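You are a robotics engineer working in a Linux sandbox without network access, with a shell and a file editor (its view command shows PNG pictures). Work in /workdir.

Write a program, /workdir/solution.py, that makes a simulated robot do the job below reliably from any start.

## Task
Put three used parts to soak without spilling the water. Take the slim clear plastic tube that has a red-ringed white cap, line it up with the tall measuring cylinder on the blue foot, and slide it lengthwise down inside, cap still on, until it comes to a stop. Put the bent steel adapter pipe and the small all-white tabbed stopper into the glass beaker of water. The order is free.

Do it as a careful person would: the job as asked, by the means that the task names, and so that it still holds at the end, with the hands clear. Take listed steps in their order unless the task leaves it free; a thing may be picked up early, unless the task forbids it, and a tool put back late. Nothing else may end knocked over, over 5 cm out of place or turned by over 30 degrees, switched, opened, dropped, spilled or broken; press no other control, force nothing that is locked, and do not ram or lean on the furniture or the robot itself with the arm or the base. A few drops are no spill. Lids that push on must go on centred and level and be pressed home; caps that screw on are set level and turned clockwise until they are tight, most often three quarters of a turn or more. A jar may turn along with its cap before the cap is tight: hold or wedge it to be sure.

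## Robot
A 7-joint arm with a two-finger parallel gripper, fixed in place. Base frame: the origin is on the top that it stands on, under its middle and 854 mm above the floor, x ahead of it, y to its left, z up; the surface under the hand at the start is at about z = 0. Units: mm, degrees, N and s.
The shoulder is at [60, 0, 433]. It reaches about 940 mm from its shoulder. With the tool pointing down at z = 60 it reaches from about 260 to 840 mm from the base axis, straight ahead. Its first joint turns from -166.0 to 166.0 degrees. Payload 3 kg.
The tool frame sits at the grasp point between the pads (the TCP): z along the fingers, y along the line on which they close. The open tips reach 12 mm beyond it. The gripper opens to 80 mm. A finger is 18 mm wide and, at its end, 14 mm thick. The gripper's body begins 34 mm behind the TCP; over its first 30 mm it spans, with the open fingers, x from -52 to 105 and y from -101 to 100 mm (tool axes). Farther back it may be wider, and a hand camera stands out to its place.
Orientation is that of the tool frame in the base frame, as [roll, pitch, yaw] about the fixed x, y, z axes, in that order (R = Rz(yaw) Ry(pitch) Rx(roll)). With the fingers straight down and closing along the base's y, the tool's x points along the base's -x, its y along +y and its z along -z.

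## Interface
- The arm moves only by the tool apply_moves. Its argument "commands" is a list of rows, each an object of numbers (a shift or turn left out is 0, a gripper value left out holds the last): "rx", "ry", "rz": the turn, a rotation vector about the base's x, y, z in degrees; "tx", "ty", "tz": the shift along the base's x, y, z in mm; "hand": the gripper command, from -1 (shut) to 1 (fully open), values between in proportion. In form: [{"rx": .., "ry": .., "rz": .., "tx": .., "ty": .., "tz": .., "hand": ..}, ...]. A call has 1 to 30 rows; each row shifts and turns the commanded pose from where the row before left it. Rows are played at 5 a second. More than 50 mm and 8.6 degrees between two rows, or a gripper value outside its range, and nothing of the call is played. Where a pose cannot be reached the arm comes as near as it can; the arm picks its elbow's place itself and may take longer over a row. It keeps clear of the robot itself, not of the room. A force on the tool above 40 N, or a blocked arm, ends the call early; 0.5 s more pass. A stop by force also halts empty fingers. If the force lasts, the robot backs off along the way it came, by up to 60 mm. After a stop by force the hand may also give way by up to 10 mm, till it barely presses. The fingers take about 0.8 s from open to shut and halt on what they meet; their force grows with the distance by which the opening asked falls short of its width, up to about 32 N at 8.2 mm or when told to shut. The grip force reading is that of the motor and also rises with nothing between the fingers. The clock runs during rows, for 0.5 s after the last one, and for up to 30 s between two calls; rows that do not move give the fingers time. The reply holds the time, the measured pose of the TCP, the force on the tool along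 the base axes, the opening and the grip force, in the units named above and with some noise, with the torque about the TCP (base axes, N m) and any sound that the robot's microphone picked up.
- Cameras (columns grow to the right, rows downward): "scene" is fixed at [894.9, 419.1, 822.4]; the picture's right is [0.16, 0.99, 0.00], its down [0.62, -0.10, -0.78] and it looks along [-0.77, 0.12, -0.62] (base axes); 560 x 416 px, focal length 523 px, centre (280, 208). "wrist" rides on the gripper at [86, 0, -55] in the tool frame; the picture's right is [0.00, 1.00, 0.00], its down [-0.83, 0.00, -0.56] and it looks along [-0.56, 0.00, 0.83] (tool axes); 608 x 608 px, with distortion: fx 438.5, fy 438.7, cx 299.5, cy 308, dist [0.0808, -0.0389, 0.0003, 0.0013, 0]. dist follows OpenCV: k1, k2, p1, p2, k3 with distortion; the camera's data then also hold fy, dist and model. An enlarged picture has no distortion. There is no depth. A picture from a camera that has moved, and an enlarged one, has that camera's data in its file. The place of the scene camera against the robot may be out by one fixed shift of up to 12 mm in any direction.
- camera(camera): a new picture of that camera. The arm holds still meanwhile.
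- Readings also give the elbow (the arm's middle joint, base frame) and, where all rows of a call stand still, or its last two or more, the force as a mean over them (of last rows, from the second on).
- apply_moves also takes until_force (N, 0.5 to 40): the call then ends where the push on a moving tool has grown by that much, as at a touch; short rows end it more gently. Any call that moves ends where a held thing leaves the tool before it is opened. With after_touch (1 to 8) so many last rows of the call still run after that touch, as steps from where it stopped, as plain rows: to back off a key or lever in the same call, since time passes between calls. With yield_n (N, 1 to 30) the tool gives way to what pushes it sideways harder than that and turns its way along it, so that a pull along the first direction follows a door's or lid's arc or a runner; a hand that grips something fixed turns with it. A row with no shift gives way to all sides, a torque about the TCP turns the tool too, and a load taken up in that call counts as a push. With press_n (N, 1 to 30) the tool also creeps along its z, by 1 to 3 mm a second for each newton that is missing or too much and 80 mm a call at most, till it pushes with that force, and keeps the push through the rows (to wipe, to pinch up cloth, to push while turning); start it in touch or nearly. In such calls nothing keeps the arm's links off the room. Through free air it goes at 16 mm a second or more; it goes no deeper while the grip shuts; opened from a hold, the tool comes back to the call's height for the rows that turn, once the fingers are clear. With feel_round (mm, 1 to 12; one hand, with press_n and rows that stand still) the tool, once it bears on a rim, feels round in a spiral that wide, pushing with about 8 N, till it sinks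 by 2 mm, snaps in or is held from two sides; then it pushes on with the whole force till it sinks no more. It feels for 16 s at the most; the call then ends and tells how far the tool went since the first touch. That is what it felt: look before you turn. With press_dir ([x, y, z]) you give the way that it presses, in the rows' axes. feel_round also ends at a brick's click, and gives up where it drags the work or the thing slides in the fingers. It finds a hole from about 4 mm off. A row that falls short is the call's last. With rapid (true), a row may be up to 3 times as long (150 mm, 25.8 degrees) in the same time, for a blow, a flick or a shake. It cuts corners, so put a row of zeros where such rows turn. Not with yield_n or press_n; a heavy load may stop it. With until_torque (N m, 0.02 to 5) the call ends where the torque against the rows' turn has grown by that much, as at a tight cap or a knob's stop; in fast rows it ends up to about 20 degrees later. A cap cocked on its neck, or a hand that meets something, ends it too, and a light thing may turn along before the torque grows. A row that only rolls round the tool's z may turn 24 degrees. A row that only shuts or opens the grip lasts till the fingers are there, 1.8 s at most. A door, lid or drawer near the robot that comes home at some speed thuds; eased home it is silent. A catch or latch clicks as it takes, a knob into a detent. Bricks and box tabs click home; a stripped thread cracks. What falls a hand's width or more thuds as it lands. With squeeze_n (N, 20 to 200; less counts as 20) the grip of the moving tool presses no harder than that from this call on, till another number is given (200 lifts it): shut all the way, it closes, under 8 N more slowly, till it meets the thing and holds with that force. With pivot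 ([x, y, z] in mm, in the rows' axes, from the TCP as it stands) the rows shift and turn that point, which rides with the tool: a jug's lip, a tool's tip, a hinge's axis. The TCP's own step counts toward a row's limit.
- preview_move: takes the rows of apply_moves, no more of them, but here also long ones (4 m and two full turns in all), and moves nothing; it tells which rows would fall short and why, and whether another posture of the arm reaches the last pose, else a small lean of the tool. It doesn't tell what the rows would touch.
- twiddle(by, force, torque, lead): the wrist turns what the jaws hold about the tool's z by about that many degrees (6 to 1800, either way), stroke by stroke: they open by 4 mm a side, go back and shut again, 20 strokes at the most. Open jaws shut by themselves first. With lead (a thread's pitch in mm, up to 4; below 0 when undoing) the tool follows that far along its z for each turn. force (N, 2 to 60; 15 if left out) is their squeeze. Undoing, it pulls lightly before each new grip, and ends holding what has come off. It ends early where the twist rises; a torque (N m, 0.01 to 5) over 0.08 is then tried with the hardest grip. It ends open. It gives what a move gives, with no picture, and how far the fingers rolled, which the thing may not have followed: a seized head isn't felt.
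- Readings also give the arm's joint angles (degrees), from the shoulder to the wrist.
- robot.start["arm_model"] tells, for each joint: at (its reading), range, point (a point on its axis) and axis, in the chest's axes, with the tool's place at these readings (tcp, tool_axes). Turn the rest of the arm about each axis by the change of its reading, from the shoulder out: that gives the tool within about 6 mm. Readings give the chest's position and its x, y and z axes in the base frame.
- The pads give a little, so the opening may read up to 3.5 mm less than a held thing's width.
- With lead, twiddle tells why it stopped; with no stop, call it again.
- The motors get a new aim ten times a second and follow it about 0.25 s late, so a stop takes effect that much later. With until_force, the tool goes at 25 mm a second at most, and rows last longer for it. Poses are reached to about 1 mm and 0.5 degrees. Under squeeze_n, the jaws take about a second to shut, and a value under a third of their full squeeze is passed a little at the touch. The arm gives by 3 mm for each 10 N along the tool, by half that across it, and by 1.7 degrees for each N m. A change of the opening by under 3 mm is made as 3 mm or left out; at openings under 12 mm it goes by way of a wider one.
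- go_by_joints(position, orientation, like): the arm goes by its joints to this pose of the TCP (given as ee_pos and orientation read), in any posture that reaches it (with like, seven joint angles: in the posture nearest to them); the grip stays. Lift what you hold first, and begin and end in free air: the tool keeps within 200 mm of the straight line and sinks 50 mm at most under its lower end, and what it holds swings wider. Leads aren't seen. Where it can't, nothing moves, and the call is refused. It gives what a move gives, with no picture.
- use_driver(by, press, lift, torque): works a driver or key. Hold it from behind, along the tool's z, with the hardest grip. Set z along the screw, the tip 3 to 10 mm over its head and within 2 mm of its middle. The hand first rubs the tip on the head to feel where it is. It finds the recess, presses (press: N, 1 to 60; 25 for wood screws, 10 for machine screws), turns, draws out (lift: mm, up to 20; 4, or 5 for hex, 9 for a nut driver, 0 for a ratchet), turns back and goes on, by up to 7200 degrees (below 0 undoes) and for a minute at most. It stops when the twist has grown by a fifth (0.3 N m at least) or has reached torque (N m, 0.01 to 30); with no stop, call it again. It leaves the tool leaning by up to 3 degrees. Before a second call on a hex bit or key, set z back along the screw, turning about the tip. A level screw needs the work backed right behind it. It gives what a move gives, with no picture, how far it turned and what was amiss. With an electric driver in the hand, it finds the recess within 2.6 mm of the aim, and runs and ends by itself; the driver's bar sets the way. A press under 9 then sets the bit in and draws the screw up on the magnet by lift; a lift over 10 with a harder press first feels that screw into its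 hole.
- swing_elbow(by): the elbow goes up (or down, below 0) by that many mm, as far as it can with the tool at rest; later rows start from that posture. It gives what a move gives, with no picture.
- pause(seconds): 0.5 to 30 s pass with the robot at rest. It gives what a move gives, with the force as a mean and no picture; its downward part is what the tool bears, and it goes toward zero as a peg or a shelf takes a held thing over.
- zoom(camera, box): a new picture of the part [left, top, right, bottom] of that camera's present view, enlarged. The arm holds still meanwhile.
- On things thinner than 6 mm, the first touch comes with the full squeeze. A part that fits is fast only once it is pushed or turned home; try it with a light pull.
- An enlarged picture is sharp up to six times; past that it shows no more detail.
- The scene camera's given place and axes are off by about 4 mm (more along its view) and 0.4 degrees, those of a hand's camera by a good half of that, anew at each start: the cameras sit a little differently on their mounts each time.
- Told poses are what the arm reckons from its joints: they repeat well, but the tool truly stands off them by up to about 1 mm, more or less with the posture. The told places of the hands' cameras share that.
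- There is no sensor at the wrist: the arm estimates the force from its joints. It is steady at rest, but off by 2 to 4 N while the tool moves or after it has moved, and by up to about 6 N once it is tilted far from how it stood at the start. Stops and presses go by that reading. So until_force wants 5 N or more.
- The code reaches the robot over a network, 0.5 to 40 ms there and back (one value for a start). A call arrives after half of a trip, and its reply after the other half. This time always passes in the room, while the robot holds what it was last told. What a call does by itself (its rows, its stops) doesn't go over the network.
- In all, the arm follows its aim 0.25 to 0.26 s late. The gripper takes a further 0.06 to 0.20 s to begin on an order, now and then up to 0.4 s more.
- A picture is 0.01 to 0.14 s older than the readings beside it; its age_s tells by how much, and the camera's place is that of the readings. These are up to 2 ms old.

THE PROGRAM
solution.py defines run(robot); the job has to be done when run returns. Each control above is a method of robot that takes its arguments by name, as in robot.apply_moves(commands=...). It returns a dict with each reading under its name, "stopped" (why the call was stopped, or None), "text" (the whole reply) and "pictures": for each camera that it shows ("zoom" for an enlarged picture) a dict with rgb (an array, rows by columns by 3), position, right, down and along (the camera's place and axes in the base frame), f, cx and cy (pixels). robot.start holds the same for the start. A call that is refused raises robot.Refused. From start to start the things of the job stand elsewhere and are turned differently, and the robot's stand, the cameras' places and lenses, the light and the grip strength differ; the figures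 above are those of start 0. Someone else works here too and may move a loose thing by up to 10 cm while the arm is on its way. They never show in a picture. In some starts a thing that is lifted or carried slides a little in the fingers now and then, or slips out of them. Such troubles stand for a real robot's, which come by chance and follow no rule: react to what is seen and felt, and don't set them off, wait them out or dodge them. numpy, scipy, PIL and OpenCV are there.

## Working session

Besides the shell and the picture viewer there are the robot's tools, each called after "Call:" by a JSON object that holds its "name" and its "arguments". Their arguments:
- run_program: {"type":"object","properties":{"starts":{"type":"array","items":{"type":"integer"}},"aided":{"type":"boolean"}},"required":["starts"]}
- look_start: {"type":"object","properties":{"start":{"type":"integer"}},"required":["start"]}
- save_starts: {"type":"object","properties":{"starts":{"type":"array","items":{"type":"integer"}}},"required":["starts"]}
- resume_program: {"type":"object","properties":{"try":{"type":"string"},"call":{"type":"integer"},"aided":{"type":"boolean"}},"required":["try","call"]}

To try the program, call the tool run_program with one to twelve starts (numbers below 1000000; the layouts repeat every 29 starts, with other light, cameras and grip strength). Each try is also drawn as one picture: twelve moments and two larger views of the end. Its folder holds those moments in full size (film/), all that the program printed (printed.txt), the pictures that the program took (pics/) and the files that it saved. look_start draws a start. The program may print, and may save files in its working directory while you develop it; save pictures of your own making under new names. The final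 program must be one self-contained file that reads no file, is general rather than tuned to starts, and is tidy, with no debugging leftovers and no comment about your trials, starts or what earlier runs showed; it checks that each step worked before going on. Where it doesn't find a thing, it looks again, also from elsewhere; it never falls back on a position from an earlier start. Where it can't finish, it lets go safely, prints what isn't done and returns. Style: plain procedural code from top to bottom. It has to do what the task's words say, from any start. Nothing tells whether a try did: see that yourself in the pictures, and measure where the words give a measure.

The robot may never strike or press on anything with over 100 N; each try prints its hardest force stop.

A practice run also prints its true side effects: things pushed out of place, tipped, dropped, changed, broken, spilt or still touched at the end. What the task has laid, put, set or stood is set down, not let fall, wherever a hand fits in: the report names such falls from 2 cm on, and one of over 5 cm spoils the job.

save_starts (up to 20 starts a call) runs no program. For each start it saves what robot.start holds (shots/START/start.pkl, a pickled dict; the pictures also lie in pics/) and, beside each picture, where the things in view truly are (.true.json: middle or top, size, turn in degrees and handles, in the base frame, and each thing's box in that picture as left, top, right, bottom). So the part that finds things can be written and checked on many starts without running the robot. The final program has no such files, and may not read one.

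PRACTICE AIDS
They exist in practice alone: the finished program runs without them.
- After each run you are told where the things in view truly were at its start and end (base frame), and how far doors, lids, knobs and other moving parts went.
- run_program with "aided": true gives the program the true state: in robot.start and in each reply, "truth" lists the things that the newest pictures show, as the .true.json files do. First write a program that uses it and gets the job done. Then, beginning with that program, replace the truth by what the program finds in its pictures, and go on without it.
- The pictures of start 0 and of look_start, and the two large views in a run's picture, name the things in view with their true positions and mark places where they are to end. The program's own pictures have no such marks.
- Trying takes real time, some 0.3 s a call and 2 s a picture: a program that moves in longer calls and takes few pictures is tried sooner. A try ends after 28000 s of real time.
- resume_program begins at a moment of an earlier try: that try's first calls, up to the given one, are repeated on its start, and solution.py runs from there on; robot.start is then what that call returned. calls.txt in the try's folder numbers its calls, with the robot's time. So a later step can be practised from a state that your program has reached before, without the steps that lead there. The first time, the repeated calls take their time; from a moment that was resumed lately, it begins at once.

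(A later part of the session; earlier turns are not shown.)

```bash
cd /workdir; cat src/e_job.py
```

```text
# ---------------------------------------------------------------- picking up

def grasp_on(point, way, lean, flip=1):
    """The pose with the fingertips astride a point, just off the bench and leaning towards way."""
    R = frame(way * np.sin(np.radians(lean)) - UP * np.cos(np.radians(lean)), flip * way)
    return at_height(point, BENCH + 1.5 + 12 * abs(R[2, 2]) + 9 * abs(R[2, 0])), R


def option_for(pose, cost, **notes):
    """Come down on a grasp from above; the way in slants where the reach is short."""
    p, R = pose
    inward = max(0.0, np.linalg.norm((p - SHOULDER)[:2]) - 800) / 3 * heading(bearing(p))
    return {"cost": cost, "poses": [(p + 70 * UP - inward, R), pose], **notes}


def working_grasps(name, thing):
    """Grasps from which a part can go into its vessel: the long parts are taken by one end."""
    at, axes = thing["at"], thing["axes"]
    if name == "stopper":                           # held level, its thin rim can wedge in the pads' grooves
        return [option_for(grasp_on(at - heading(side) * 5 * np.sin(np.radians(lean)), heading(side), lean),
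                           2 * abs(lean - 32), release=25)
                for side, lean in product(bearing(at) + np.arange(0, 360, 15), (32, 39, 24, 14))]
    if name == "tube":
        ends = [(at + (TABS - 4.5) * axes[:, 0], axes[:, 0], 0, 34, True)]
    else:
        ends = [(at + (LEG - 11) * axes[:, 0], -axes[:, 0], 0, 19, False),
                (at + (LEG - 20) * axes @ BEND, -axes @ BEND, 15, 28, False)]
    options = []
    for (point, way, cost, release, by_front), lean in product(ends, (30, 15, 0) if name == "tube" else (40, 25, 12, 0)):
        way = unit(way * (1, 1, 0))
        front = 12 * np.sin(np.radians(lean)) + 9 * np.cos(np.radians(lean)) if by_front else 0
        options.append(option_for(grasp_on(point - front * way, way, lean), cost + (30 - lean) / 2, release=release))
    return options


def shifting_grasps(name, thing):
    """Any grasps that will do to move a thing a little way over the bench."""
    at, axes = thing["at"], thing["axes"]
    if name == "cylinder":
        return [option_for((at - 12 * UP, grasp_on(at, heading(side), lean, flip)[1]), lean / 5)
                for side, lean, flip in product(bearing(at) + np.arange(0, 360, 30), (0, 30), (1, -1))]
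    if name == "stopper":
        return working_grasps(name, thing) + [
            option_for(grasp_on(at - short * heading(side), heading(side), lean), 3 * short)
            for short, lean, side in product(range(4, 16), (32, 40), bearing(at) + np.array([-15, 0, 15]))]
    if name == "tube":
        holds = [(axes[:, 0], along) for along in (35, 55, 75, 90)]
    else:
        holds = [(axes[:, 0], along) for along in (14, 25, 36)] + [(axes @ BEND, along) for along in (14, 26)]
    return [option_for(grasp_on(at + along * way, unit(way * (1, 1, 0)), lean, flip),
                       abs(lean) / 3 + np.linalg.norm(at + along * way - middle_of(name, thing)) / 5)
            for (way, along), lean, flip in product(holds, (-38, -25, -12, 0, 12, 25, 38), (1, -1))]


def touch_down(pose):
    """Lower the hand to a pose, or to just above what it meets before that; tell by how much it fell short."""
    p, R = pose
    settle_at((p + 0.45 * (tool_pose()[0] - p), R))
    stopped = slide_to(pose, 3, until_force=7)
    check_load()
    short = tool_pose()[0][2] - p[2]
    if stopped or short > 1.2:
        slide_to((tool_pose()[0] + 2.5 * UP, R), 2)
    return short


def grab(name, plan):
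    """Go to a planned grasp, make sure that the thing is still there, and shut the fingers on it."""
    set_opening(OPENING)
    travel(plan)
    if not confirm(name):
        raise Setback(f"the {name} is no longer where it was")
    if touch_down(plan["poses"][1]) > 7:
        raise Setback(f"the hand met something on its way down to the {name}")
    set_opening(0, squeeze_n=20 if name == "stopper" else 200)
    least, most = WIDTHS[name]
    if not least < state["reading"]["width"] < most:
        set_opening(OPENING)
        raise Setback(f"the fingers missed the {name}")
    p, R = tool_pose()
    thing = state["things"].pop(name)
    held = {"name": name, "at": R.T @ (thing["at"] - p), "axes": R.T @ thing["axes"],
            "lay": thing["axes"], "taken": plan["poses"][:2]}
    if name in SLIDES:                              # the pads turn a long part in line and centre it
        nearest = np.argsort((balls_of(name, held)[:, :3] ** 2).sum(1))[:2]
        line = np.subtract(*balls_of(name, held)[nearest, :3])
        held["axes"] = Rotation.align_vectors([line * (1, 0, 1)], [line])[0].as_matrix() @ held["axes"]
        held["at"][1] -= balls_of(name, held)[nearest[0], 1]
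    state["held"] = held


def let_go(opening):
    state["held"]["lay"] = tool_pose()[1] @ state["held"]["axes"]
    note_release()
    set_opening(opening)


def set_down(pose):
    touch_down(pose)
    let_go(OPENING)
    move_to((tool_pose()[0] + 60 * UP, pose[1]), 12)


def put_back():
    """Lay what is in hand down again where it was taken from."""
    above, place = state["held"]["taken"]
    height = above[0][2] if np.linalg.norm((tool_pose()[0] - above[0])[:2]) < 30 else TRAVEL + 15
    plan = first_in_reach(rank([{"cost": 0, "poses": [above, place]}], OPENING, None, (height,)))
    travel(plan or {"route": routes_to(above, height)[0]})
    set_down(place)


def displaced(name, thing, offset, angle):
    """A thing turned about its middle and shifted."""
    middle = middle_of(name, thing)
    return {"at": middle + offset + turn(UP, angle) @ (thing["at"] - middle), "axes": turn(UP, angle) @ thing["axes"]}


def spots_near(name, distances, angles):
    """Bare spots to which a thing can be carried straight, as (cost, the thing there), best first."""
    thing, others = state["things"][name], obstacles(name)
    room_here = gap_between(balls_of(name, thing), others)
    spots = []
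    for side, far, angle in product(range(0, 360, 30), distances, angles):
        way = [displaced(name, thing, share * far * heading(side), share * angle) for share in np.linspace(0.1, 1, 7)]
        room = [gap_between(balls_of(name, there), others) for there in way]
        litter, overhang = litter_round(name, way[-1]), off_bench(way[-1]["at"])
        if min(room) > min(12, room_here - 1) and room[-1] > 25 and litter < 0.35 and overhang < 30:
            spots.append((far / 10 + abs(angle) / 8 + 60 * litter + overhang / 2, way[-1]))
    return sorted(spots, key=lambda spot: spot[0])


def plan_carry(name, spots):
    """A plan to take a thing, lift it a little and set it down at one of these spots; or None."""
    thing = state["things"][name]
    options = []
    for pick, (cost, there) in product(islice(rank(shifting_grasps(name, thing), OPENING, name), 10), spots):
        above, (p, R) = pick["poses"]
        spin = there["axes"] @ thing["axes"].T
        end = (there["at"] + spin @ (p - thing["at"]), spin @ R)
        lifted = p + 0.3 * (above[0] - p)
        options.append({"cost": cost + pick["cost"],
                        "poses": [above, (p, R), (lifted, R), (at_height(end[0], lifted[2]), end[1]), end]})
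    return first_in_reach(rank(options, OPENING, name))


def carry(name, plan):
    grab(name, plan)
    move_to(plan["poses"][2], 6)
    move_to(plan["poses"][3], 10)
    set_down(plan["poses"][4])


def stand_cylinder_aside(name, spots):
    """Move the cylinder to where it leaves the way free for carrying a part to one of these spots."""
    locate("cylinder")
    home = state["things"]["cylinder"]
    for spot in spots_near("cylinder", (100, 140, 180), (0,))[:16]:
        state["things"]["cylinder"] = spot[1]
        helps = plan_carry(name, spots)
        state["things"]["cylinder"] = home
        plan = helps and plan_carry("cylinder", [spot])
        if plan:
            print(f"standing the cylinder aside to get at the {name}")
            state["home"] = home
            carry("cylinder", plan)
            return


def stand_cylinder_back():
    if state["home"]:
        locate("cylinder")
        if np.linalg.norm(state["things"]["cylinder"]["at"] - state["home"]["at"]) > 20:
            plan = plan_carry("cylinder", [(0, state["home"])])
            if not plan:
                raise Setback("there is no way to stand the cylinder back")
            carry("cylinder", plan)
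        state["home"] = None


def make_room(name):
    """Move a part to a spot nearby at which it can be taken properly."""
    near = spots_near(name, (40, 70, 100, 130), (0,) if name == "stopper" else (0, -40, 40, -90, 90))
    options = [dict(grasp, cost=cost + grasp["cost"] / 2, spot=i) for i, (cost, there) in enumerate(near)
               for grasp in working_grasps(name, there)[::9 if name == "stopper" else 1]]
    usable = {}
    for plan in islice(rank(options, OPENING, name), 120):
        usable.setdefault(plan["spot"], (plan["cost"], near[plan["spot"]][1]))
    spots = list(usable.values())
    plan = plan_carry(name, spots)
    if spots and not plan and "tube" not in state["done"]:
        stand_cylinder_aside(name, spots)
        plan = plan_carry(name, spots)
    if not plan:
        raise Setback(f"there is no room to take the {name}")
    print(f"moving the {name} to where it can be taken properly")
    carry(name, plan)
    stand_cylinder_back()


def pick_up(name):
    """Take a part so that it can go into its vessel, and lift it a little."""
    for _ in range(4):
        check_vessels(locate(name)[0])
        plan = first_in_reach(rank(working_grasps(name, state["things"][name]), OPENING, name))
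        if plan:
            grab(name, plan)
            held = state["held"]
            held.update(release=plan["release"], grasped=dict(held))
            if name == "tube":
                held["grasped"]["looks"] = barrel_detail(fine_detail(take_picture()), held)
            move_to(plan["poses"][0], 12)
            return
        make_room(name)
    raise Setback(f"there is no room to take the {name}")


# ---------------------------------------------------------------- putting in

def hanging_poses(down, centre):
    """Tool rotations that point the held part's line (in tool axes) straight down, with the offset of its point."""
    upright = frame(down, np.array([0.0, 0.0, 1.0]))
    for side in range(0, 360, 15):
        R = frame(-UP, heading(side)) @ upright.T
        yield R, R @ centre


def cylinder_options():
    """Ways to hold the tube upright: first with its tip over the cylinder, then with its tabs on the rim."""
    held = state["held"]
    rim = state["things"]["cylinder"]["at"] + UP
    return [{"cost": 0, "poses": [(rim + height * UP - offset, R) for height in (TIP + 20, TABS)]}
            for R, offset in hanging_poses(held["axes"][:, 0], held["at"])]


def beaker_options():
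    """Ways to lower the held part into the middle of the beaker, each as deep as the hand allows."""
    held = state["held"]
    rim = state["things"]["beaker"]["at"]
    balls = balls_of(held["name"], held)
    if held["name"] == "stopper":
        rotations = [frame(lean * heading(bearing(rim)) - UP, heading(side))
                     for side, lean in product(range(0, 360, 20), (0, 0.3))]
        offsets = [np.zeros(3)] * len(rotations)
    else:
        top, bottom = sorted((balls[0, :3], balls[-1, :3]), key=np.linalg.norm)
        rotations, offsets = zip(*[pose for lean, share in product((0, 8, 16), (0.3, 0.45)) for pose in hanging_poses(
            turn((0, 1, 0), -lean) @ (bottom - top), 0.75 * (top + share * (bottom - top)) + 0.25 * held["at"])])
    glass = balls_of("beaker", state["things"]["beaker"])
    options = []
    for R, offset in zip(rotations, offsets):
        hang = (balls[:, 3] - balls[:, :3] @ R[2]).max()
        levels = np.arange(rim[2] + hang + 20, BENCH + 5 + hang, -2.0)
        positions = np.array([at_height(rim - offset, z) for z in levels])
        fits = hand_gap(positions, np.array([R] * len(levels)), held["release"], glass) > 3
        depth = np.cumprod(fits).sum() - 1
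        if depth > 0 and levels[depth] - hang < rim[2] - 5:
            options.append({"cost": levels[depth] - hang, "poses": [(positions[0], R), (positions[depth], R)]})
    return options


def approach(vessel, list_options, heights):
    """Bring the held part over a vessel's mouth, with a new plan if it slides on the way. Give the plan's poses."""
    check_vessels(locate(vessel)[0])
    measure_held()
    for _ in range(3):
        plan = first_in_reach(rank(list_options(), state["held"]["release"], vessel, heights))
        if not plan:
            raise Setback(f"there is no way to the {vessel}'s mouth")
        travel(plan)
        settle_at(plan["poses"][0])
        if not measure_held():
            return plan["poses"]
    raise Setback(f"the {state['held']['name']} keeps sliding in the fingers")


def hang_tube():
    """Slide the held tube down into the cylinder until its tabs bear on the rim."""
    for _ in range(2):
        above, (home, R) = approach("cylinder", cylinder_options, (TRAVEL + 15,))
        stopped = slide_to((home + 7 * UP, R), 4, until_force=7) or slide_to((home - 8 * UP, R), 0.8, until_force=6)
        check_load()
        if stopped and tool_pose()[0][2] < home[2] + 16:
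            slide_to((tool_pose()[0] + UP, R), 1)
            let_go(state["held"]["release"])
            move_to((tool_pose()[0] + 50 * UP, R), 10)
            return
        print("the tube did not go home; drawing it out again")
        move_to(above, 10)
    raise Setback("the tube does not go into the cylinder")


def dips_into_beaker():
    """Is the lowest bit of the held part within the beaker?"""
    measure_held()
    p, R = tool_pose()
    balls = balls_of(state["held"]["name"], state["held"])
    lowest = min(p + balls[:, :3] @ R.T - state["things"]["beaker"]["at"], key=lambda ball: ball[2])
    return lowest[2] < 8 and np.linalg.norm(lowest[:2]) < RIMS["beaker"] - 2


def lower_into_beaker():
    """Lower the held part as far into the beaker as the hand can go, and let go of it there."""
    for _ in range(2):
        above, inside = approach("beaker", beaker_options, (LOW, 260, TRAVEL))
        slide_to(inside, 4, until_force=7)
        check_load()
        if tool_pose()[0][2] < inside[0][2] + 15 and dips_into_beaker():
            let_go(state["held"]["release"])
            move_to(above, 8)
            return
        print(f"the {state['held']['name']} caught on the beaker; lifting it again")
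        move_to(above, 10)
    raise Setback(f"the {state['held']['name']} does not go into the beaker")


# ---------------------------------------------------------------- the job

def clear_hand():
    """Have the hand empty, open and above everything."""
    if state["held"] and state["reading"]["width"] < 4:
        note_release()
    if state["held"]:
        put_back()
    rise()
    set_opening(80)


def soak(name):
    """Put one part into its vessel, beginning anew after a setback. True once it is seen in there."""
    for attempt in range(ATTEMPTS + 1):
        try:
            clear_hand()
            stand_cylinder_back()
            way = state["things"][name]["at"] - state["things"][VESSELS[name]]["at"]
            if attempt and np.linalg.norm(way[:2]) < 42:
                if arrived(name):
                    return True
                print(f"the {name} is not in the {VESSELS[name]}")
            if attempt == ATTEMPTS:
                break
            pick_up(name)
            if measure_held() > 15 and attempt < 2:
                raise Setback(f"taking the {name} afresh")
            if name == "tube":
                hang_tube()
            else:
                lower_into_beaker()
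        except Lost as loss:
            print(loss)
            break
        except Setback as setback:
            print(setback)
    return False


def run(robot):
    state["robot"], state["reading"] = robot, robot.start
    learn_arm(robot.start)
    learn_camera(robot.start)
    try:
        survey()
        for name in 2 * list(VESSELS):
            if name not in state["done"] and soak(name):
                print(f"the {name} is in the {VESSELS[name]}")
                state["done"].add(name)
                del state["things"][name]
        clear_hand()
    except Setback as setback:
        print(setback)
    for name in VESSELS:
        if name not in state["done"]:
            print(f"not done: the {name} is not in the {VESSELS[name]}")
```

```bash
cd /workdir; cat src/d_find.py src/d_held.py
```

```text
# ---------------------------------------------------------------- the lie of the land

def tall_points(first, second):
    """Points that stand well above the bench, from two pictures that were taken side by side."""
    eye, other_eye = camera_pose(first)[0], camera_pose(second)[0]
    axes, base, cell = frame(UP, other_eye - eye), np.linalg.norm(other_eye - eye), 1.5
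    (left, seen), (right, also_seen) = (flatten(picture, at_height(eye, 0), axes, 750, cell) for picture in (first, second))
    left, right = (cv2.cvtColor(rgb, cv2.COLOR_RGB2GRAY) for rgb in (left, right))
    matcher = cv2.StereoSGBM_create(-16, 96, 7, 400, 1600, 1, 0, 15, 100, 1)
    shift = matcher.compute(left.astype(np.uint8), right.astype(np.uint8)) / 16
    rows, columns = np.indices(shift.shape)
    also_seen = also_seen[rows, np.clip(columns - shift.astype(int), 0, len(shift) - 1)]
    edge = np.abs(cv2.Sobel(np.log(cv2.GaussianBlur(left, (0, 0), 1) + 10), -1, 1, 0)) > 0.3
    good = edge & (shift > 0) & (cv2.erode((seen & also_seen).astype(np.uint8), np.ones((11, 11))) > 0)
    u, v = grid(750, cell)
    ground = at_height(eye, 0) + np.column_stack([u[good], v[good]]) @ axes[:, :2].T
    points = eye + (ground - eye) * (base / (base + cell * shift[good]))[:, None]
    return points[points[:, 2] > 150]


def posts_under(points):
    """Columns of balls that stand for whatever is tall, apart from the vessels."""
    for vessel in RIMS:
        points = points[np.linalg.norm((points - state["things"][vessel]["at"])[:, :2], axis=1) > 60]
    cells = np.round(points[:, :2] / 25)
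    groups = [points[(cells == cell).all(1)] for cell in np.unique(cells, axis=0)]
    tops = np.array([(*group[:, :2].mean(0), np.percentile(group[:, 2], 80)) for group in groups if len(group) > 15])
    posts = []
    for top in tops:
        height = tops[np.linalg.norm((tops - top)[:, :2], axis=1) < 80, 2].max()
        posts += [(top[0], top[1], z, 18) for z in np.arange(height - 8, 40, -35)]
    return np.array(posts).reshape(-1, 4)


def chart(pairs):
    """Note from pairs of pictures where the things are, what stands tall and where there is bare bench."""
    pictures = [picture for pair in pairs for picture in pair]
    marks = calibrate(pictures)
    state["things"] = {name: sightings(name, pictures, *WORKSPACE)[0] for name in NAMES}
    state["posts"] = posts_under(np.vstack([tall_points(*pair) for pair in pairs]))

    marks = marks[np.abs(marks[:, 2]) < 30]
    marks = marks[cKDTree(marks).query_ball_point(marks, 40, return_length=True) > 5]
    places = [thing["at"] for name, thing in state["things"].items() if thing["score"] > ROUGH[name]]
    under_robot = [SHOULDER + 100 * heading(side) for side in (0, 120, 240)]
    state["outline"] = ConvexHull(np.vstack([marks, *places, *under_robot])[:, :2]).equations

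    centre, reach = WORKSPACE
    busy = fuse(pictures, centre, np.eye(3), reach, 2.0)["busy"] > 0.2
    litter = centre[:2] + np.dstack(grid(reach, 2.0))[busy]
    known = np.vstack([balls_of(name, thing) for name, thing in state["things"].items()])
    state["litter"] = cKDTree(litter[cKDTree(known[:, :2]).query(litter)[0] > 20])


def survey():
    """Look over the bench, with a small step aside at each stop so that heights can be told."""
    pairs = []
    for picture in sweep(*SWEEPS[0]):
        p, R = tool_pose()
        slide_to((p + 50 * unit(np.multiply(picture["right"], (1, 1, 0))), R), 25)
        if np.linalg.norm(tool_pose()[0] - p) > 40:
            pairs.append((picture, take_picture()))
    if not pairs:
        raise Setback("there is no way to look over the bench")
    chart(pairs)
    for name in RIMS:
        if state["things"][name]["score"] < ROUGH[name]:
            locate(name)


def off_bench(point):
    """How far a point lies outside the part of the bench that is known to be there."""
    return max(0.0, (state["outline"] @ (point[0], point[1], 1)).max())


def litter_round(name, thing):
    """The largest share of the ground round any bit of a thing that was not bare in the survey."""
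    return state["litter"].query_ball_point(balls_of(name, thing)[:, :2], 35, return_length=True).max() / 960


# ---------------------------------------------------------------- finding things

def sightings(name, pictures, centre, reach, count=1):
    """The likeliest places of a thing, best first. The cylinder is told by its rim or by its foot."""
    found = candidates(name, pictures, centre, reach, 2.0, count=count)
    if name == "cylinder":
        found += [dict(foot, at=at_height(foot["at"], LEVELS[name]))
                  for foot in candidates("foot", pictures, centre, reach, 2.0, count=count)]
    return sorted(found, key=lambda thing: -thing["score"])


def new_places(name, pictures, centre, reach):
    """Where a thing that has gone astray may be. What was there all along counts for little."""
    found = sightings(name, pictures, centre, reach, 12)
    others = np.vstack([balls_of(other, thing) for other, thing in state["things"].items() if other != name])
    for thing in found:
        free = (np.linalg.norm(others[:, :2] - thing["at"][:2], axis=1) - others[:, 3]).min() > 3
        thing["score"] *= free / (1 + (litter_round(name, thing) / 0.15) ** 2)
    return sorted((thing for thing in found if thing["score"] > ROUGH[name] / 3), key=lambda thing: -thing["score"])[:3]


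def close_look(name, guess):
    """Go to a guess and measure the thing if it is there. Give the picture, and if so its enlargement."""
    picture = go_and_look(middle_of(name, guess), (280, 450) if state["held"] and name == "beaker" else (450,))
    if picture:
        rough = sightings(name, [picture], guess["at"], 30)[0]
        zoomed = enlarge(picture, middle_of(name, rough), SPANS[name])
        found = refine(name, zoomed, rough)
        if found["score"] > SURE[name]:
            state["things"][name] = found
            return picture, zoomed
    return picture, None


def places_to_try(name, picture):
    """Yield places for a missing thing: first near where it was, then from all over the bench."""
    if picture:
        yield from new_places(name, [picture], state["things"][name]["at"], 240)
    for stops in SWEEPS:
        print(f"searching the bench for the {name}")
        pictures = list(sweep(*stops))
        if pictures:
            yield from new_places(name, pictures, *WORKSPACE)


def locate(name):
    """Measure a thing from close by, wherever it is now. Give the picture and its enlargement."""
    picture, zoomed = close_look(name, state["things"][name])
    if zoomed:
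        return picture, zoomed
    for guess in places_to_try(name, picture):
        picture, zoomed = close_look(name, guess)
        if zoomed:
            print(f"found the {name} at another place")
            return picture, zoomed
    raise Lost(f"the {name} is nowhere to be seen")


def check_vessels(picture):
    """Measure anew any vessel that a picture shows away from its place."""
    for name in RIMS:
        seen = sightings(name, [picture], state["things"][name]["at"], 130)[0]
        if seen["score"] > ROUGH[name] and apart(name, seen, state["things"][name]) > 18:
            close_look(name, seen)


def confirm(name):
    """With the hand just over a thing: is it still where it was measured?"""
    thing = state["things"][name]
    seen = refine(name, take_picture(), thing)
    return seen["score"] > SURE[name] / 3 and np.linalg.norm(seen["at"] - thing["at"]) < 13


def share_inside(name, zoomed):
    """The share of its vessel's mouth that has the look of a part: red, white or the warm hue of steel."""
    height, reach = (8, 14) if name == "tube" else (-35, 26)
    rgb, _ = flatten(zoomed, state["things"][VESSELS[name]]["at"] + height * UP, np.eye(3), reach, 0.25)
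    mouth = np.hypot(*grid(reach, 0.25)) < reach
    if name == "tube":
        return cues(rgb, 0.25)["red"][mouth].mean()
    log = np.log(cv2.GaussianBlur(rgb, (0, 0), 2) + 10)[mouth]
    red, _, blue = (log - np.median(log, axis=0)).T
    return np.mean(blue > 0.2 if name == "stopper" else (red - blue > 0.12) & (blue < 0.1))


def arrived(name):
    """Look into a part's vessel: is the part there?"""
    return share_inside(name, locate(VESSELS[name])[1]) > SHOWS[name]


# ---------------------------------------------------------------- the part in hand

def fine_detail(picture):
    """A picture with a further layer that holds its edges and its print."""
    layers = cues(picture["rgb"].astype(np.float32), 0.5)
    ink = layers["line"] - cv2.GaussianBlur(layers["line"], (0, 0), 4)
    detail = np.dstack([layers["bold"].real, layers["bold"].imag, 2 * ink]) * (open_view(picture) > 0)[..., None]
    return dict(picture, detail=detail.astype(np.float32))


def barrel_detail(picture, held, margins=(0, 0)):
    """The detail on that side of the held tube's barrel which the camera sees, in cells of 0.25 mm."""
    u, v = np.meshgrid(np.arange(24 - margins[0], 86 + margins[0], 0.25), np.arange(-7 - margins[1], 7 + margins[1], 0.25))
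    p, R = picture["tool"]
    points = p + (held["at"] + np.dstack([u, v, np.full(u.shape, BARREL - 1)]) @ held["axes"].T) @ R.T
    return cv2.remap(picture["detail"], project(picture, points).astype(np.float32), None, cv2.INTER_LINEAR)


def track_tube(held, picture):
    """Where the tube lies in the fingers, told by the looks that it had at the grasp, and how well that fits."""
    picture, margins = fine_detail(picture), np.array([16.0, 2.5])

    def trial(tilt, drop):
        R = turn((0, 1, 0), tilt)
        there = {"at": R @ (held["at"] + drop * held["axes"][:, 2]), "axes": R @ held["axes"]}
        likeness = cv2.matchTemplate(barrel_detail(picture, there, margins), held["looks"], cv2.TM_CCORR_NORMED)
        _, best, _, place = cv2.minMaxLoc(likeness)
        there["at"] += there["axes"][:, :2] @ (0.25 * np.array(place) - margins)
        return best - np.hypot(tilt, drop) / 500, tilt, drop, there

    best = trial(0, 0)
    if best[0] < 0.7:
        for tilts, drops, step in ((45, 16, (3, 2)), (3, 3, (1, 1)), (0.8, 0.8, (0.4, 0.4))):
            changes = product(np.arange(-tilts, tilts + 0.1, step[0]), np.arange(-drops, drops + 0.1, step[1]))
            best = max([trial(best[1] + tilt, best[2] + drop) for tilt, drop in changes], key=lambda tried: tried[0])
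    return best[3], best[0]


def adapter_strokes(side):
    """The starts and the ends of short strokes along the edges that show on one side of the adapter."""
    length = np.arange(1 - LEG, LEG - 5, 1.5)[:, None]
    swept = np.clip(length / ARC + np.pi / 8, 0, np.pi / 4)
    way, normal = np.hstack([-np.cos(swept), np.sin(swept), 0 * swept]), np.hstack([np.sin(swept), np.cos(swept), 0 * swept])
    middle = (ARC * np.tan(np.pi / 8), ARC, 0) - ARC * normal + (length - ARC * (swept - np.pi / 8)) * way
    half = np.radians(np.arange(0, 181, 10))[:, None]
    lines = [middle + PIPE * normal, middle - PIPE * normal]
    for centre, radius, across in (((LEG, 0, 0), PIPE, normal[0]), (LEG * BEND, FLANGE, normal[-1]),
                                   ((LEG - 3.5) * BEND, FLANGE, normal[-1])):
        lines.append(centre + radius * (np.cos(half) * across + side * np.sin(half) * UP))
    return np.vstack([line[:-1] for line in lines]), np.vstack([line[1:] for line in lines])


def track_adapter(held, picture):
    """Where the adapter lies in the fingers, told by its outline, and how well that fits."""
    edges = cues(picture["rgb"].astype(np.float32), 0.5)["faint"] * (open_view(picture) > 0)
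    edges = np.dstack([edges.real, edges.imag]).astype(np.float32)
    strokes = adapter_strokes(-np.sign(held["axes"][2, 2]))
    p, R = picture["tool"]

    def places(moves):                              # a move is a shift along its own axes and a turn about the TCP
        turns = Rotation.from_rotvec(moves[:, 3:], degrees=True)
        return turns.apply(held["at"] + moves[:, :3] @ held["axes"].T), turns.as_matrix() @ held["axes"]

    def fits(moves, blur):
        at, axes = places(moves)
        starts, ends = (project(picture, p + (at[:, None] + ends @ axes.transpose(0, 2, 1)) @ R.T) for ends in strokes)
        seen = cv2.remap(cv2.GaussianBlur(edges, (0, 0), blur), np.float32(starts + ends) / 2, None, cv2.INTER_LINEAR)
        agreement = -(seen @ (1, 1j) * np.exp(-2j * np.angle((ends - starts) @ (1, 1j)))).real
        return agreement.mean(1) - np.linalg.norm(moves / (300, 60, 200, 300, 500, 100), axis=1)

    moves = np.array(list(product(range(-16, 17, 2), [0], range(-12, 13, 2), [0], range(-45, 46, 3), [0.0])))
    moves = moves[np.argsort(-fits(moves, 2.5))[:40]]
    chance = np.random.default_rng(0)
    for size in np.linspace(1, 0.3, 8):
        tries = moves[:, None] + size * chance.normal(size=(40, 60, 6)) * (1.2, 0.6, 1.2, 2, 2, 0.7)
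        tries[:, 0] = moves
        scores = fits(tries.reshape(-1, 6), 1.0).reshape(40, 60)
        moves = tries[range(40), scores.argmax(1)]
    at, axes = places(moves[[scores.max(1).argmax()]])
    return {"at": at[0], "axes": axes[0]}, scores.max()


def measure_held():
    """Bring the place of a long part in the fingers up to date; tell how far it has slid since last time."""
    held = state["held"]
    name = held["name"]
    if name not in SLIDES:
        return 0
    there, fit = (track_tube if name == "tube" else track_adapter)(held["grasped"], take_picture())
    if fit < FITS[name]:
        raise Setback(f"the {name} has shifted too far in the fingers")
    slide = apart(name, there, held)
    if slide < SLIDES[name]:
        return 0
    print(f"the {name} has slid by {slide:.0f} mm in the fingers")
    held.update(there)
    return slide
```

```bash
cd /workdir; cat src/d_cal.py src/d_match.py; cat dev/spy.py
```

```text
# ---------------------------------------------------------------- marks that show in two pictures

def marks_in(picture):
    """The pixels and the descriptions of a picture's marks."""
    sift = cv2.SIFT_create(contrastThreshold=0.012, enable_precise_upscale=True)
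    keys, codes = sift.detectAndCompute(cv2.cvtColor(picture["rgb"], cv2.COLOR_RGB2GRAY), open_view(picture))
    return np.array([key.pt for key in keys]).reshape(-1, 2), codes if keys else np.zeros((0, 128), np.float32)


def pair_up(marks, others):
    """The places, in each of two lists, of the marks that are in both."""
    found = cv2.BFMatcher().knnMatch(marks[1], others[1], 2) if min(len(marks[0]), len(others[0])) > 2 else []
    matches = [best for best, second in found if best.distance < 0.75 * second.distance]
    return marks[0][[m.queryIdx for m in matches]], others[0][[m.trainIdx for m in matches]]


def robust_fit(misses_of, guess, usual, spreads):
    """The values, of about their usual size, that leave the least misses; stray misses count for little."""
    for spread in spreads:
        def misfit(values):
            misses = misses_of(values) / spread
            return np.concatenate([np.sign(misses) * np.sqrt(np.log1p(misses ** 2)), values / usual])
        guess = least_squares(misfit, guess, x_scale=usual).x
    return guess


def crossings(pairs, mount):
    """Where the two lines of sight of each mark meet, and by how many pixels they miss each other."""
    points, misses = [], []
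    for first, pixels, second, others in pairs:
        (p, u), (q, v) = rays_of(first, pixels, mount), rays_of(second, others, mount)
        normal = np.cross(u, v)
        square = (normal ** 2).sum(1) + 1e-12
        far = (np.cross(q - p, v) * normal).sum(1) / square
        points.append(p + far[:, None] * u)
        misses.append(normal @ (q - p) / np.sqrt(square) * first["f"] / np.maximum(far, 100))
    return np.vstack(points), np.concatenate(misses)


def calibrate(pictures):
    """Find how the camera sits on its mount, and give the places of the marks that told it."""
    pairs = []
    for (first, marks), (second, other_marks) in combinations(zip(pictures, map(marks_in, pictures)), 2):
        pixels, others = pair_up(marks, other_marks)
        points, misses = crossings([(first, pixels, second, others)], np.zeros(6))
        good = (np.abs(misses) < 10) & (points[:, 2] > -1000) & (points[:, 2] < 400)
        if good.sum() > 5:
            pairs.append((first, pixels[good], second, others[good]))
    if not pairs:
        return np.zeros((0, 3))
    state["mount"] = robust_fit(lambda mount: crossings(pairs, mount)[1], np.zeros(6),
                                np.array([1.5, 1.5, 2.0, 0.2, 0.2, 0.2]), (3.0, 1.0, 0.4))
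    points, misses = crossings(pairs, state["mount"])
    return points[np.abs(misses) < 0.7]


# ---------------------------------------------------------------- patterns in pictures

def grid(reach, cell):
    steps = np.arange(-int(reach / cell), int(reach / cell) + 1) * cell
    return np.meshgrid(steps, steps)


def flatten(picture, origin, axes, reach, cell):
    """The picture laid out on the plane through origin with these x and y axes, and where it has any."""
    u, v = grid(reach, cell)
    pixels = project(picture, origin + u[..., None] * axes[:, 0] + v[..., None] * axes[:, 1]).astype(np.float32)
    blur = 0.4 * cell * picture["f"] / np.linalg.norm(origin - picture["position"])
    rgb = cv2.GaussianBlur(picture["rgb"].astype(np.float32), (0, 0), max(blur, 0.3))
    seen = cv2.remap(open_view(picture), pixels, None, cv2.INTER_NEAREST) > 0
    return cv2.remap(rgb, pixels, None, cv2.INTER_LINEAR, borderMode=cv2.BORDER_REPLICATE), seen


def ramp(values, low, high):
    return np.clip((values - low) / (high - low), 0, 1)


def cues(rgb, cell):
    """Layers from 0 to 1 that hardly depend on the light. "faint" and "bold" are complex: an edge
    of that strength with its direction, as a doubled angle."""
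    log = np.log(cv2.GaussianBlur(rgb, (0, 0), 0.7) + 10)
    slope = (cv2.Sobel(log, -1, 1, 0) + 1j * cv2.Sobel(log, -1, 0, 1)) / 8
    slant, steep = (slope ** 2).mean(2), (np.abs(slope) ** 2).mean(2)
    pale = log.min(2)
    ground = cv2.erode(pale, np.ones((2 * int(11 / cell) + 1,) * 2, np.uint8))
    for _ in range(int(40 / cell)):                 # it grows back into all but small pale spots
        ground = np.minimum(cv2.dilate(ground, None), pale)
    thin = np.ones((2 * int(2 / cell) + 3,) * 2, np.uint8)
    red, green, blue = log.transpose(2, 0, 1)
    return {"faint": slant / (steep + 0.018 ** 2), "bold": slant / (steep + 0.07 ** 2),
            "busy": steep / (steep + 0.07 ** 2), "white": ramp(pale - ground, 0.03, 0.16),
            "line": ramp(cv2.morphologyEx(green, cv2.MORPH_BLACKHAT, thin), 0.05, 0.6),
            "red": ramp(red - 2 * green + blue, 0.2, 0.7), "blue": ramp(blue - red, 0.25, 0.55)}


def pattern(name, u, v, cell):
    """What a thing looks like from above. Each test is (cue, region, direction across its edges,
    the mean that fails it, the mean that is usual)."""
    radius, outward, side = np.hypot(u, v), np.arctan2(v, u), np.abs(v)
    if name in RIMS:
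        off = radius - RIMS[name]
        return [("line", np.abs(off) < max(0.8, 0.6 * cell), 0, 0.05, 0.7), ("faint", np.abs(off) < 1 + cell, outward, 0, 0.8),
                ("line", np.abs(off - 5.5) < 1.5, 0, 1, 0)]
    if name == "foot":
        return [("blue", np.abs(radius - 22) < 6, 0, 0, 0.8), ("blue", np.abs(radius - 44) < 6, 0, 0.6, 0)]
    if name == "stopper":
        return [("white", radius < 9.5, 0, 0.1, 0.85), ("white", np.abs(radius - 18) < 3.5, 0, 0.35, 0),
                ("faint", np.abs(radius - 9.5) < 1 + cell, outward, -0.6, 0.7),
                ("busy", np.abs(radius - 27) < 7, 0, 0.5, 0), ("red", radius < 24, 0, 0.03, 0)]
    if name == "tube":
        barrel = (u > 18) & (u < 100)
        return [("red", (np.abs(u) < 5) & (side < 8.5), 0, 0.1, 0.9),
                ("red", (np.abs(np.abs(u) - 15) < 7) & (side < 9), 0, 0.3, 0),
                ("white", (np.abs(u - 11) < 5) & (side < 7), 0, -0.5, 0.8),
                ("faint", barrel & (np.abs(side - BARREL) < 0.4 + 0.6 * cell), np.pi / 2, -0.05, 0.6),
                ("busy", (u < 60) & (u > -25) & (np.abs(side - 26) < 6), 0, 0.7, 0)]
    corner = ARC * np.tan(np.pi / 8)                # the adapter: two straight legs joined by an arc
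    swept = np.clip(np.arctan2(corner - u, ARC - v), 0, np.pi / 4)
    du, dv = u - corner, v - ARC
    aside = np.abs(du * np.sin(swept) + dv * np.cos(swept) + ARC)
    along = corner + np.abs(du * np.cos(swept) - dv * np.sin(swept))
    across, flanged = np.pi / 2 - swept, swept > np.pi / 8
    pipe = (along < LEG - 3) & (aside < PIPE + 0.5)
    brim = (np.abs(along - LEG + 2) < 2.5) & (aside > PIPE + 1.5) & (aside < 11)
    return [("bold", pipe & flanged, across, 0.05, 0.65), ("bold", pipe & ~flanged, across, 0.05, 0.65),
            ("busy", brim & flanged, 0, -1, 0.7), ("busy", brim & ~flanged, 0, 2.5, 0),
            ("busy", (np.abs(along - LEG - 5 - 3 * cell) < 5) & (aside < 7), 0, 1, 0),
            ("busy", (along < LEG - 6) & (np.abs(aside - 13 - 4 * cell) < 6), 0, 0.6, 0)]


def fuse(pictures, origin, axes, reach, cell):
    """The cues on a plane, as a mean over the pictures that show each place."""
    total, count = {}, 0
    for picture in pictures:
        rgb, seen = flatten(picture, origin, axes, reach, cell)
        count = count + seen
        for cue, layer in cues(rgb, cell).items():
            total[cue] = total.get(cue, 0) + layer * seen
    return {cue: layer / np.maximum(count, 1) for cue, layer in total.items()}


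def match(name, layers, cell, turns):
    """For each cell: how well the thing fits with its reference point there, and at which of the turns."""
    u, v = grid(SPANS[name], cell)
    rows, columns = layers["busy"].shape
    edge = len(u) // 2
    size = [fft.next_fast_len(n + edge) for n in (rows, columns)]
    spectra = {cue: fft.fft2(layers[cue].astype(np.complex64), size) for cue, *_ in pattern(name, u, v, cell)}
    scores = np.ones((len(turns), rows, columns), np.float32)
    for score, (angle, mirror) in zip(scores, turns):
        c, s, _ = heading(angle)
        for cue, region, across, bad, usual in pattern(name, c * u + s * v, mirror * (c * v - s * u), cell):
            kernel = region / max(region.sum(), 1)
            if np.iscomplexobj(layers[cue]):
                kernel = kernel * np.exp(-2j * (np.radians(angle) + mirror * across))
            mean = fft.ifft2(spectra[cue] * fft.fft2(kernel[::-1, ::-1].astype(np.complex64), size))
            score *= np.maximum((mean.real[edge:edge + rows, edge:edge + columns] - bad) / (usual - bad), 0)
    return scores.max(0), scores.argmax(0)


def candidates(name, pictures, centre, reach, cell, turns=None, count=1):
    """The places within reach of a centre where a thing fits best, as things with a "score"."""
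    turns = turns or TURNS.get(name, [(0, 1)])
    origin, wide = at_height(centre, LEVELS[name]), reach + SPANS[name]
    scores, which = match(name, fuse(pictures, origin, np.eye(3), wide, cell), cell, turns)
    u, v = grid(wide, cell)
    scores[(np.hypot(u, v) > reach) | ((origin[0] + u < 165) & (origin[1] + v < 230))] = -1      # or under the robot
    found = []
    for _ in range(count):
        best = np.unravel_index(scores.argmax(), scores.shape)
        angle, mirror = turns[which[best]]
        found.append({"at": origin + (u[best], v[best], 0), "axes": frame(mirror * UP, heading(angle)),
                      "score": float(scores[best])})
        scores[np.hypot(u - u[best], v - v[best]) < 45] = -1
    return found


def refine(name, picture, rough):
    """The best fit in a close picture near a rough one."""
    if name not in TURNS:
        return candidates(name, [picture], rough["at"], 14, 0.3)[0]
    better = candidates(name, [picture], rough["at"], 16, 1.0)[0]
    angle = np.degrees(np.arctan2(better["axes"][1, 0], better["axes"][0, 0]))
    turns = [(angle + change, better["axes"][2, 2]) for change in np.arange(-5, 5.1, 1)]
    return candidates(name, [picture], better["at"], 5, 0.5, turns)[0]




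import pickle, time
TRUTH={}; KEEP=[]; REL=[None]
LONG={'plastic reservoir tube':'tube','measuring cylinder':'cylinder','white tabbed stopper':'stopper','lab beaker':'beaker','bent steel adapter':'adapter','red-ringed cap':'cap'}
_print=print
def note(*a):
    with open('notes.txt','a') as f: _print(round(state['reading']['t']),*a,file=f)
def print(*a):
    note('>>',*a)
    if ' is in the ' not in str(a[0]): _print(round(state['reading']['t']),*a)
_call=call
def call(control,**a):
    r=_call(control,**a)
    for t in r.get('truth',[]):
        n=LONG.get(t['name'])
        if not n: continue
        o=TRUTH.get(n); h=state['held'] and state['held']['name']
        if o and n!=h and n!='cap' and not(n in('stopper','adapter') and 20<o['centre'][2] and t['centre'][2]>20):
            d=np.linalg.norm(np.array(o['centre'])-t['centre'])
            if d>2.5: (print if d>15 and o['centre'][2]<30 or n in RIMS else note)('MOVED',n,o['centre'],o['yaw'],'->',t['centre'],t['yaw'],t['tilt'],control,'tool',state['reading']['ee_pos'])
        if n==h and 'ee_pos' in r:
            p,R=tool_pose(); rel=R.T@(np.array(t['centre'])-p)
            if REL[0] is not None and REL[0][0] is state['held'] and np.linalg.norm(rel-REL[0][1])>2: print('SLID',n,REL[0][1].round(),rel.round(),'z',r['ee_pos'][2],'w',r['width'])
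            REL[0]=(state['held'],rel)
        TRUTH[n]=t
    if r.get('stopped'): (note if 'as much as was asked' in r['stopped'] or r['stopped']=='touch' else print)('stop',r['ee_pos'],r['ft_force'],r['width'],r['stopped'][:60])
    if control=='preview_move' and 'short' in r['text']: note('preview',r['text'][:150])
    return r
def true_thing(n):
    t=TRUTH.get(n)
    if not t: return None
    c=np.array(t['centre']); A=turn(UP,t['yaw']-180)
    if n in RIMS or n=='stopper': return {'at':at_height(c,LEVELS[n]),'axes':np.eye(3)}
    if n=='tube': return {'at':c+A@[0,65,0],'axes':frame(UP,A@[0,-1.,0])}
    return {'at':at_height(c+A@[17.4,-3.5,0],3),'axes':frame(UP,A@[0,1.,0])}
def show(n,th):
    tr=true_thing(n); return f"{n} {th['score']:.2f} "+(str((th['at']-tr['at'])[:2].round(1)) if tr else '?')
_refine=refine
def refine(n,p,r):
    f=_refine(n,p,r); note('fit',show(n,f),'rough',round(r.get('score',0),2),'cam z',round(p['position'][2])); return f
_chart=chart
def chart(pairs):
    _chart(pairs); note('chart',[show(n,th) for n,th in state['things'].items()],len(state['posts']),state['mount'].round(2))
_tt=track_tube
def track_tube(held,p):
    th,s=_tt(held,p); x=''
    if 'cap' in TRUTH:
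        P,R=p['tool']; c=np.array(TRUTH['tube']['centre']); k=np.array(TRUTH['cap']['centre']); ax=R.T@unit(c-k); ring=R.T@(c-P)-65*ax
        x=[(h['at']+105*h['axes'][:,0]-ring-105*ax).round(1) for h in (th,state['held'])]
    note('track tube',round(s,2),'slide',round(apart('tube',th,state['held']),1),x); return th,s
_ta=track_adapter
def track_adapter(held,p):
    th,s=_ta(held,p); note('track adapter',round(s,2),'slide',round(apart('adapter',th,state['held']),1)); return th,s
_share=share_inside
def share_inside(n,z):
    s=_share(n,z); note('share',n,round(s,3),TRUTH[n]['centre']); return s
_fir=first_in_reach
def first_in_reach(plans):
    p=_fir(plans)
    if p: note('plan',len(p['poses']),'cost',round(p['cost']),'gap',round(p['gap']),'end',p['poses'][-1][0].round(),'z',p['poses'][-1][1][:,2].round(2),'h',round(p['route'][1][0][2]))
    else: note('plan none')
    return p
```

```bash
cd /workdir; diff src/e_job.py /tmp/e_job_try.py
```

```text
13c13
<     return {"cost": cost, "poses": [(p + 70 * UP - inward, R), pose], **notes}
---
>     return {"cost": cost, "poses": [(p + 70 * UP - inward, R), pose], "stretch": None, **notes}
21,22c21,22
<                            2 * abs(lean - 32), release=25)
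<                 for side, lean in product(bearing(at) + np.arange(0, 360, 15), (32, 39, 24, 14))]
---
>                            2 * abs(abs(lean) - 32), release=25)
>                 for side, lean in product(bearing(at) + np.arange(0, 360, 15), (32, 39, 24, 14, -12))]
40c40
<         return [option_for((at - 12 * UP, grasp_on(at, heading(side), lean, flip)[1]), lean / 5)
---
>         return [option_for((at - 24 * UP, grasp_on(at, heading(side), lean, flip)[1]), lean / 5)
42c42,43
<     if name == "stopper":
---
>     if name == "stopper":                           # far out, the hand comes down short of it and then stretches
>         way = heading(bearing(at))
44,45c45,46
<             option_for(grasp_on(at - short * heading(side), heading(side), lean), 3 * short)
<             for short, lean, side in product(range(4, 16), (32, 40), bearing(at) + np.array([-15, 0, 15]))]
---
>             option_for(grasp_on(at - short * way, way, 38), 3 * short, stretch=(short - 3) * way)
>             for short in range(8, 25, 4)]
58c59,60
<     settle_at((p + 0.45 * (tool_pose()[0] - p), R))
---
>     if np.linalg.norm(tool_pose()[0] - p) > 40:
>         settle_at((p + 32 * unit(tool_pose()[0] - p), R))
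71c73
<     if not confirm(name):
---
>     if not confirm(name, take_picture()):
74a77,78
>     if plan["stretch"] is not None:
>         slide_to((tool_pose()[0] + plan["stretch"], tool_pose()[1]), 3)
142c146
<         options.append({"cost": cost + pick["cost"],
---
>         options.append({"cost": cost + pick["cost"], "stretch": pick["stretch"],
264,265c268,270
<     check_vessels(locate(vessel)[0])
<     measure_held()
---
>     picture, _ = locate(vessel)
>     measure_held(picture)
>     check_vessels(picture)
272c277,285
<         if not measure_held():
---
>         picture = take_picture()
>         slid = measure_held(picture)
>         if vessel == "beaker" and not confirm(vessel, picture):
>             before = state["things"][vessel]
>             locate(vessel)
>             slid = slid or apart(vessel, before, state["things"][vessel]) > 5
>             if not slid:
>                 travel(...)
>         if not slid:
```

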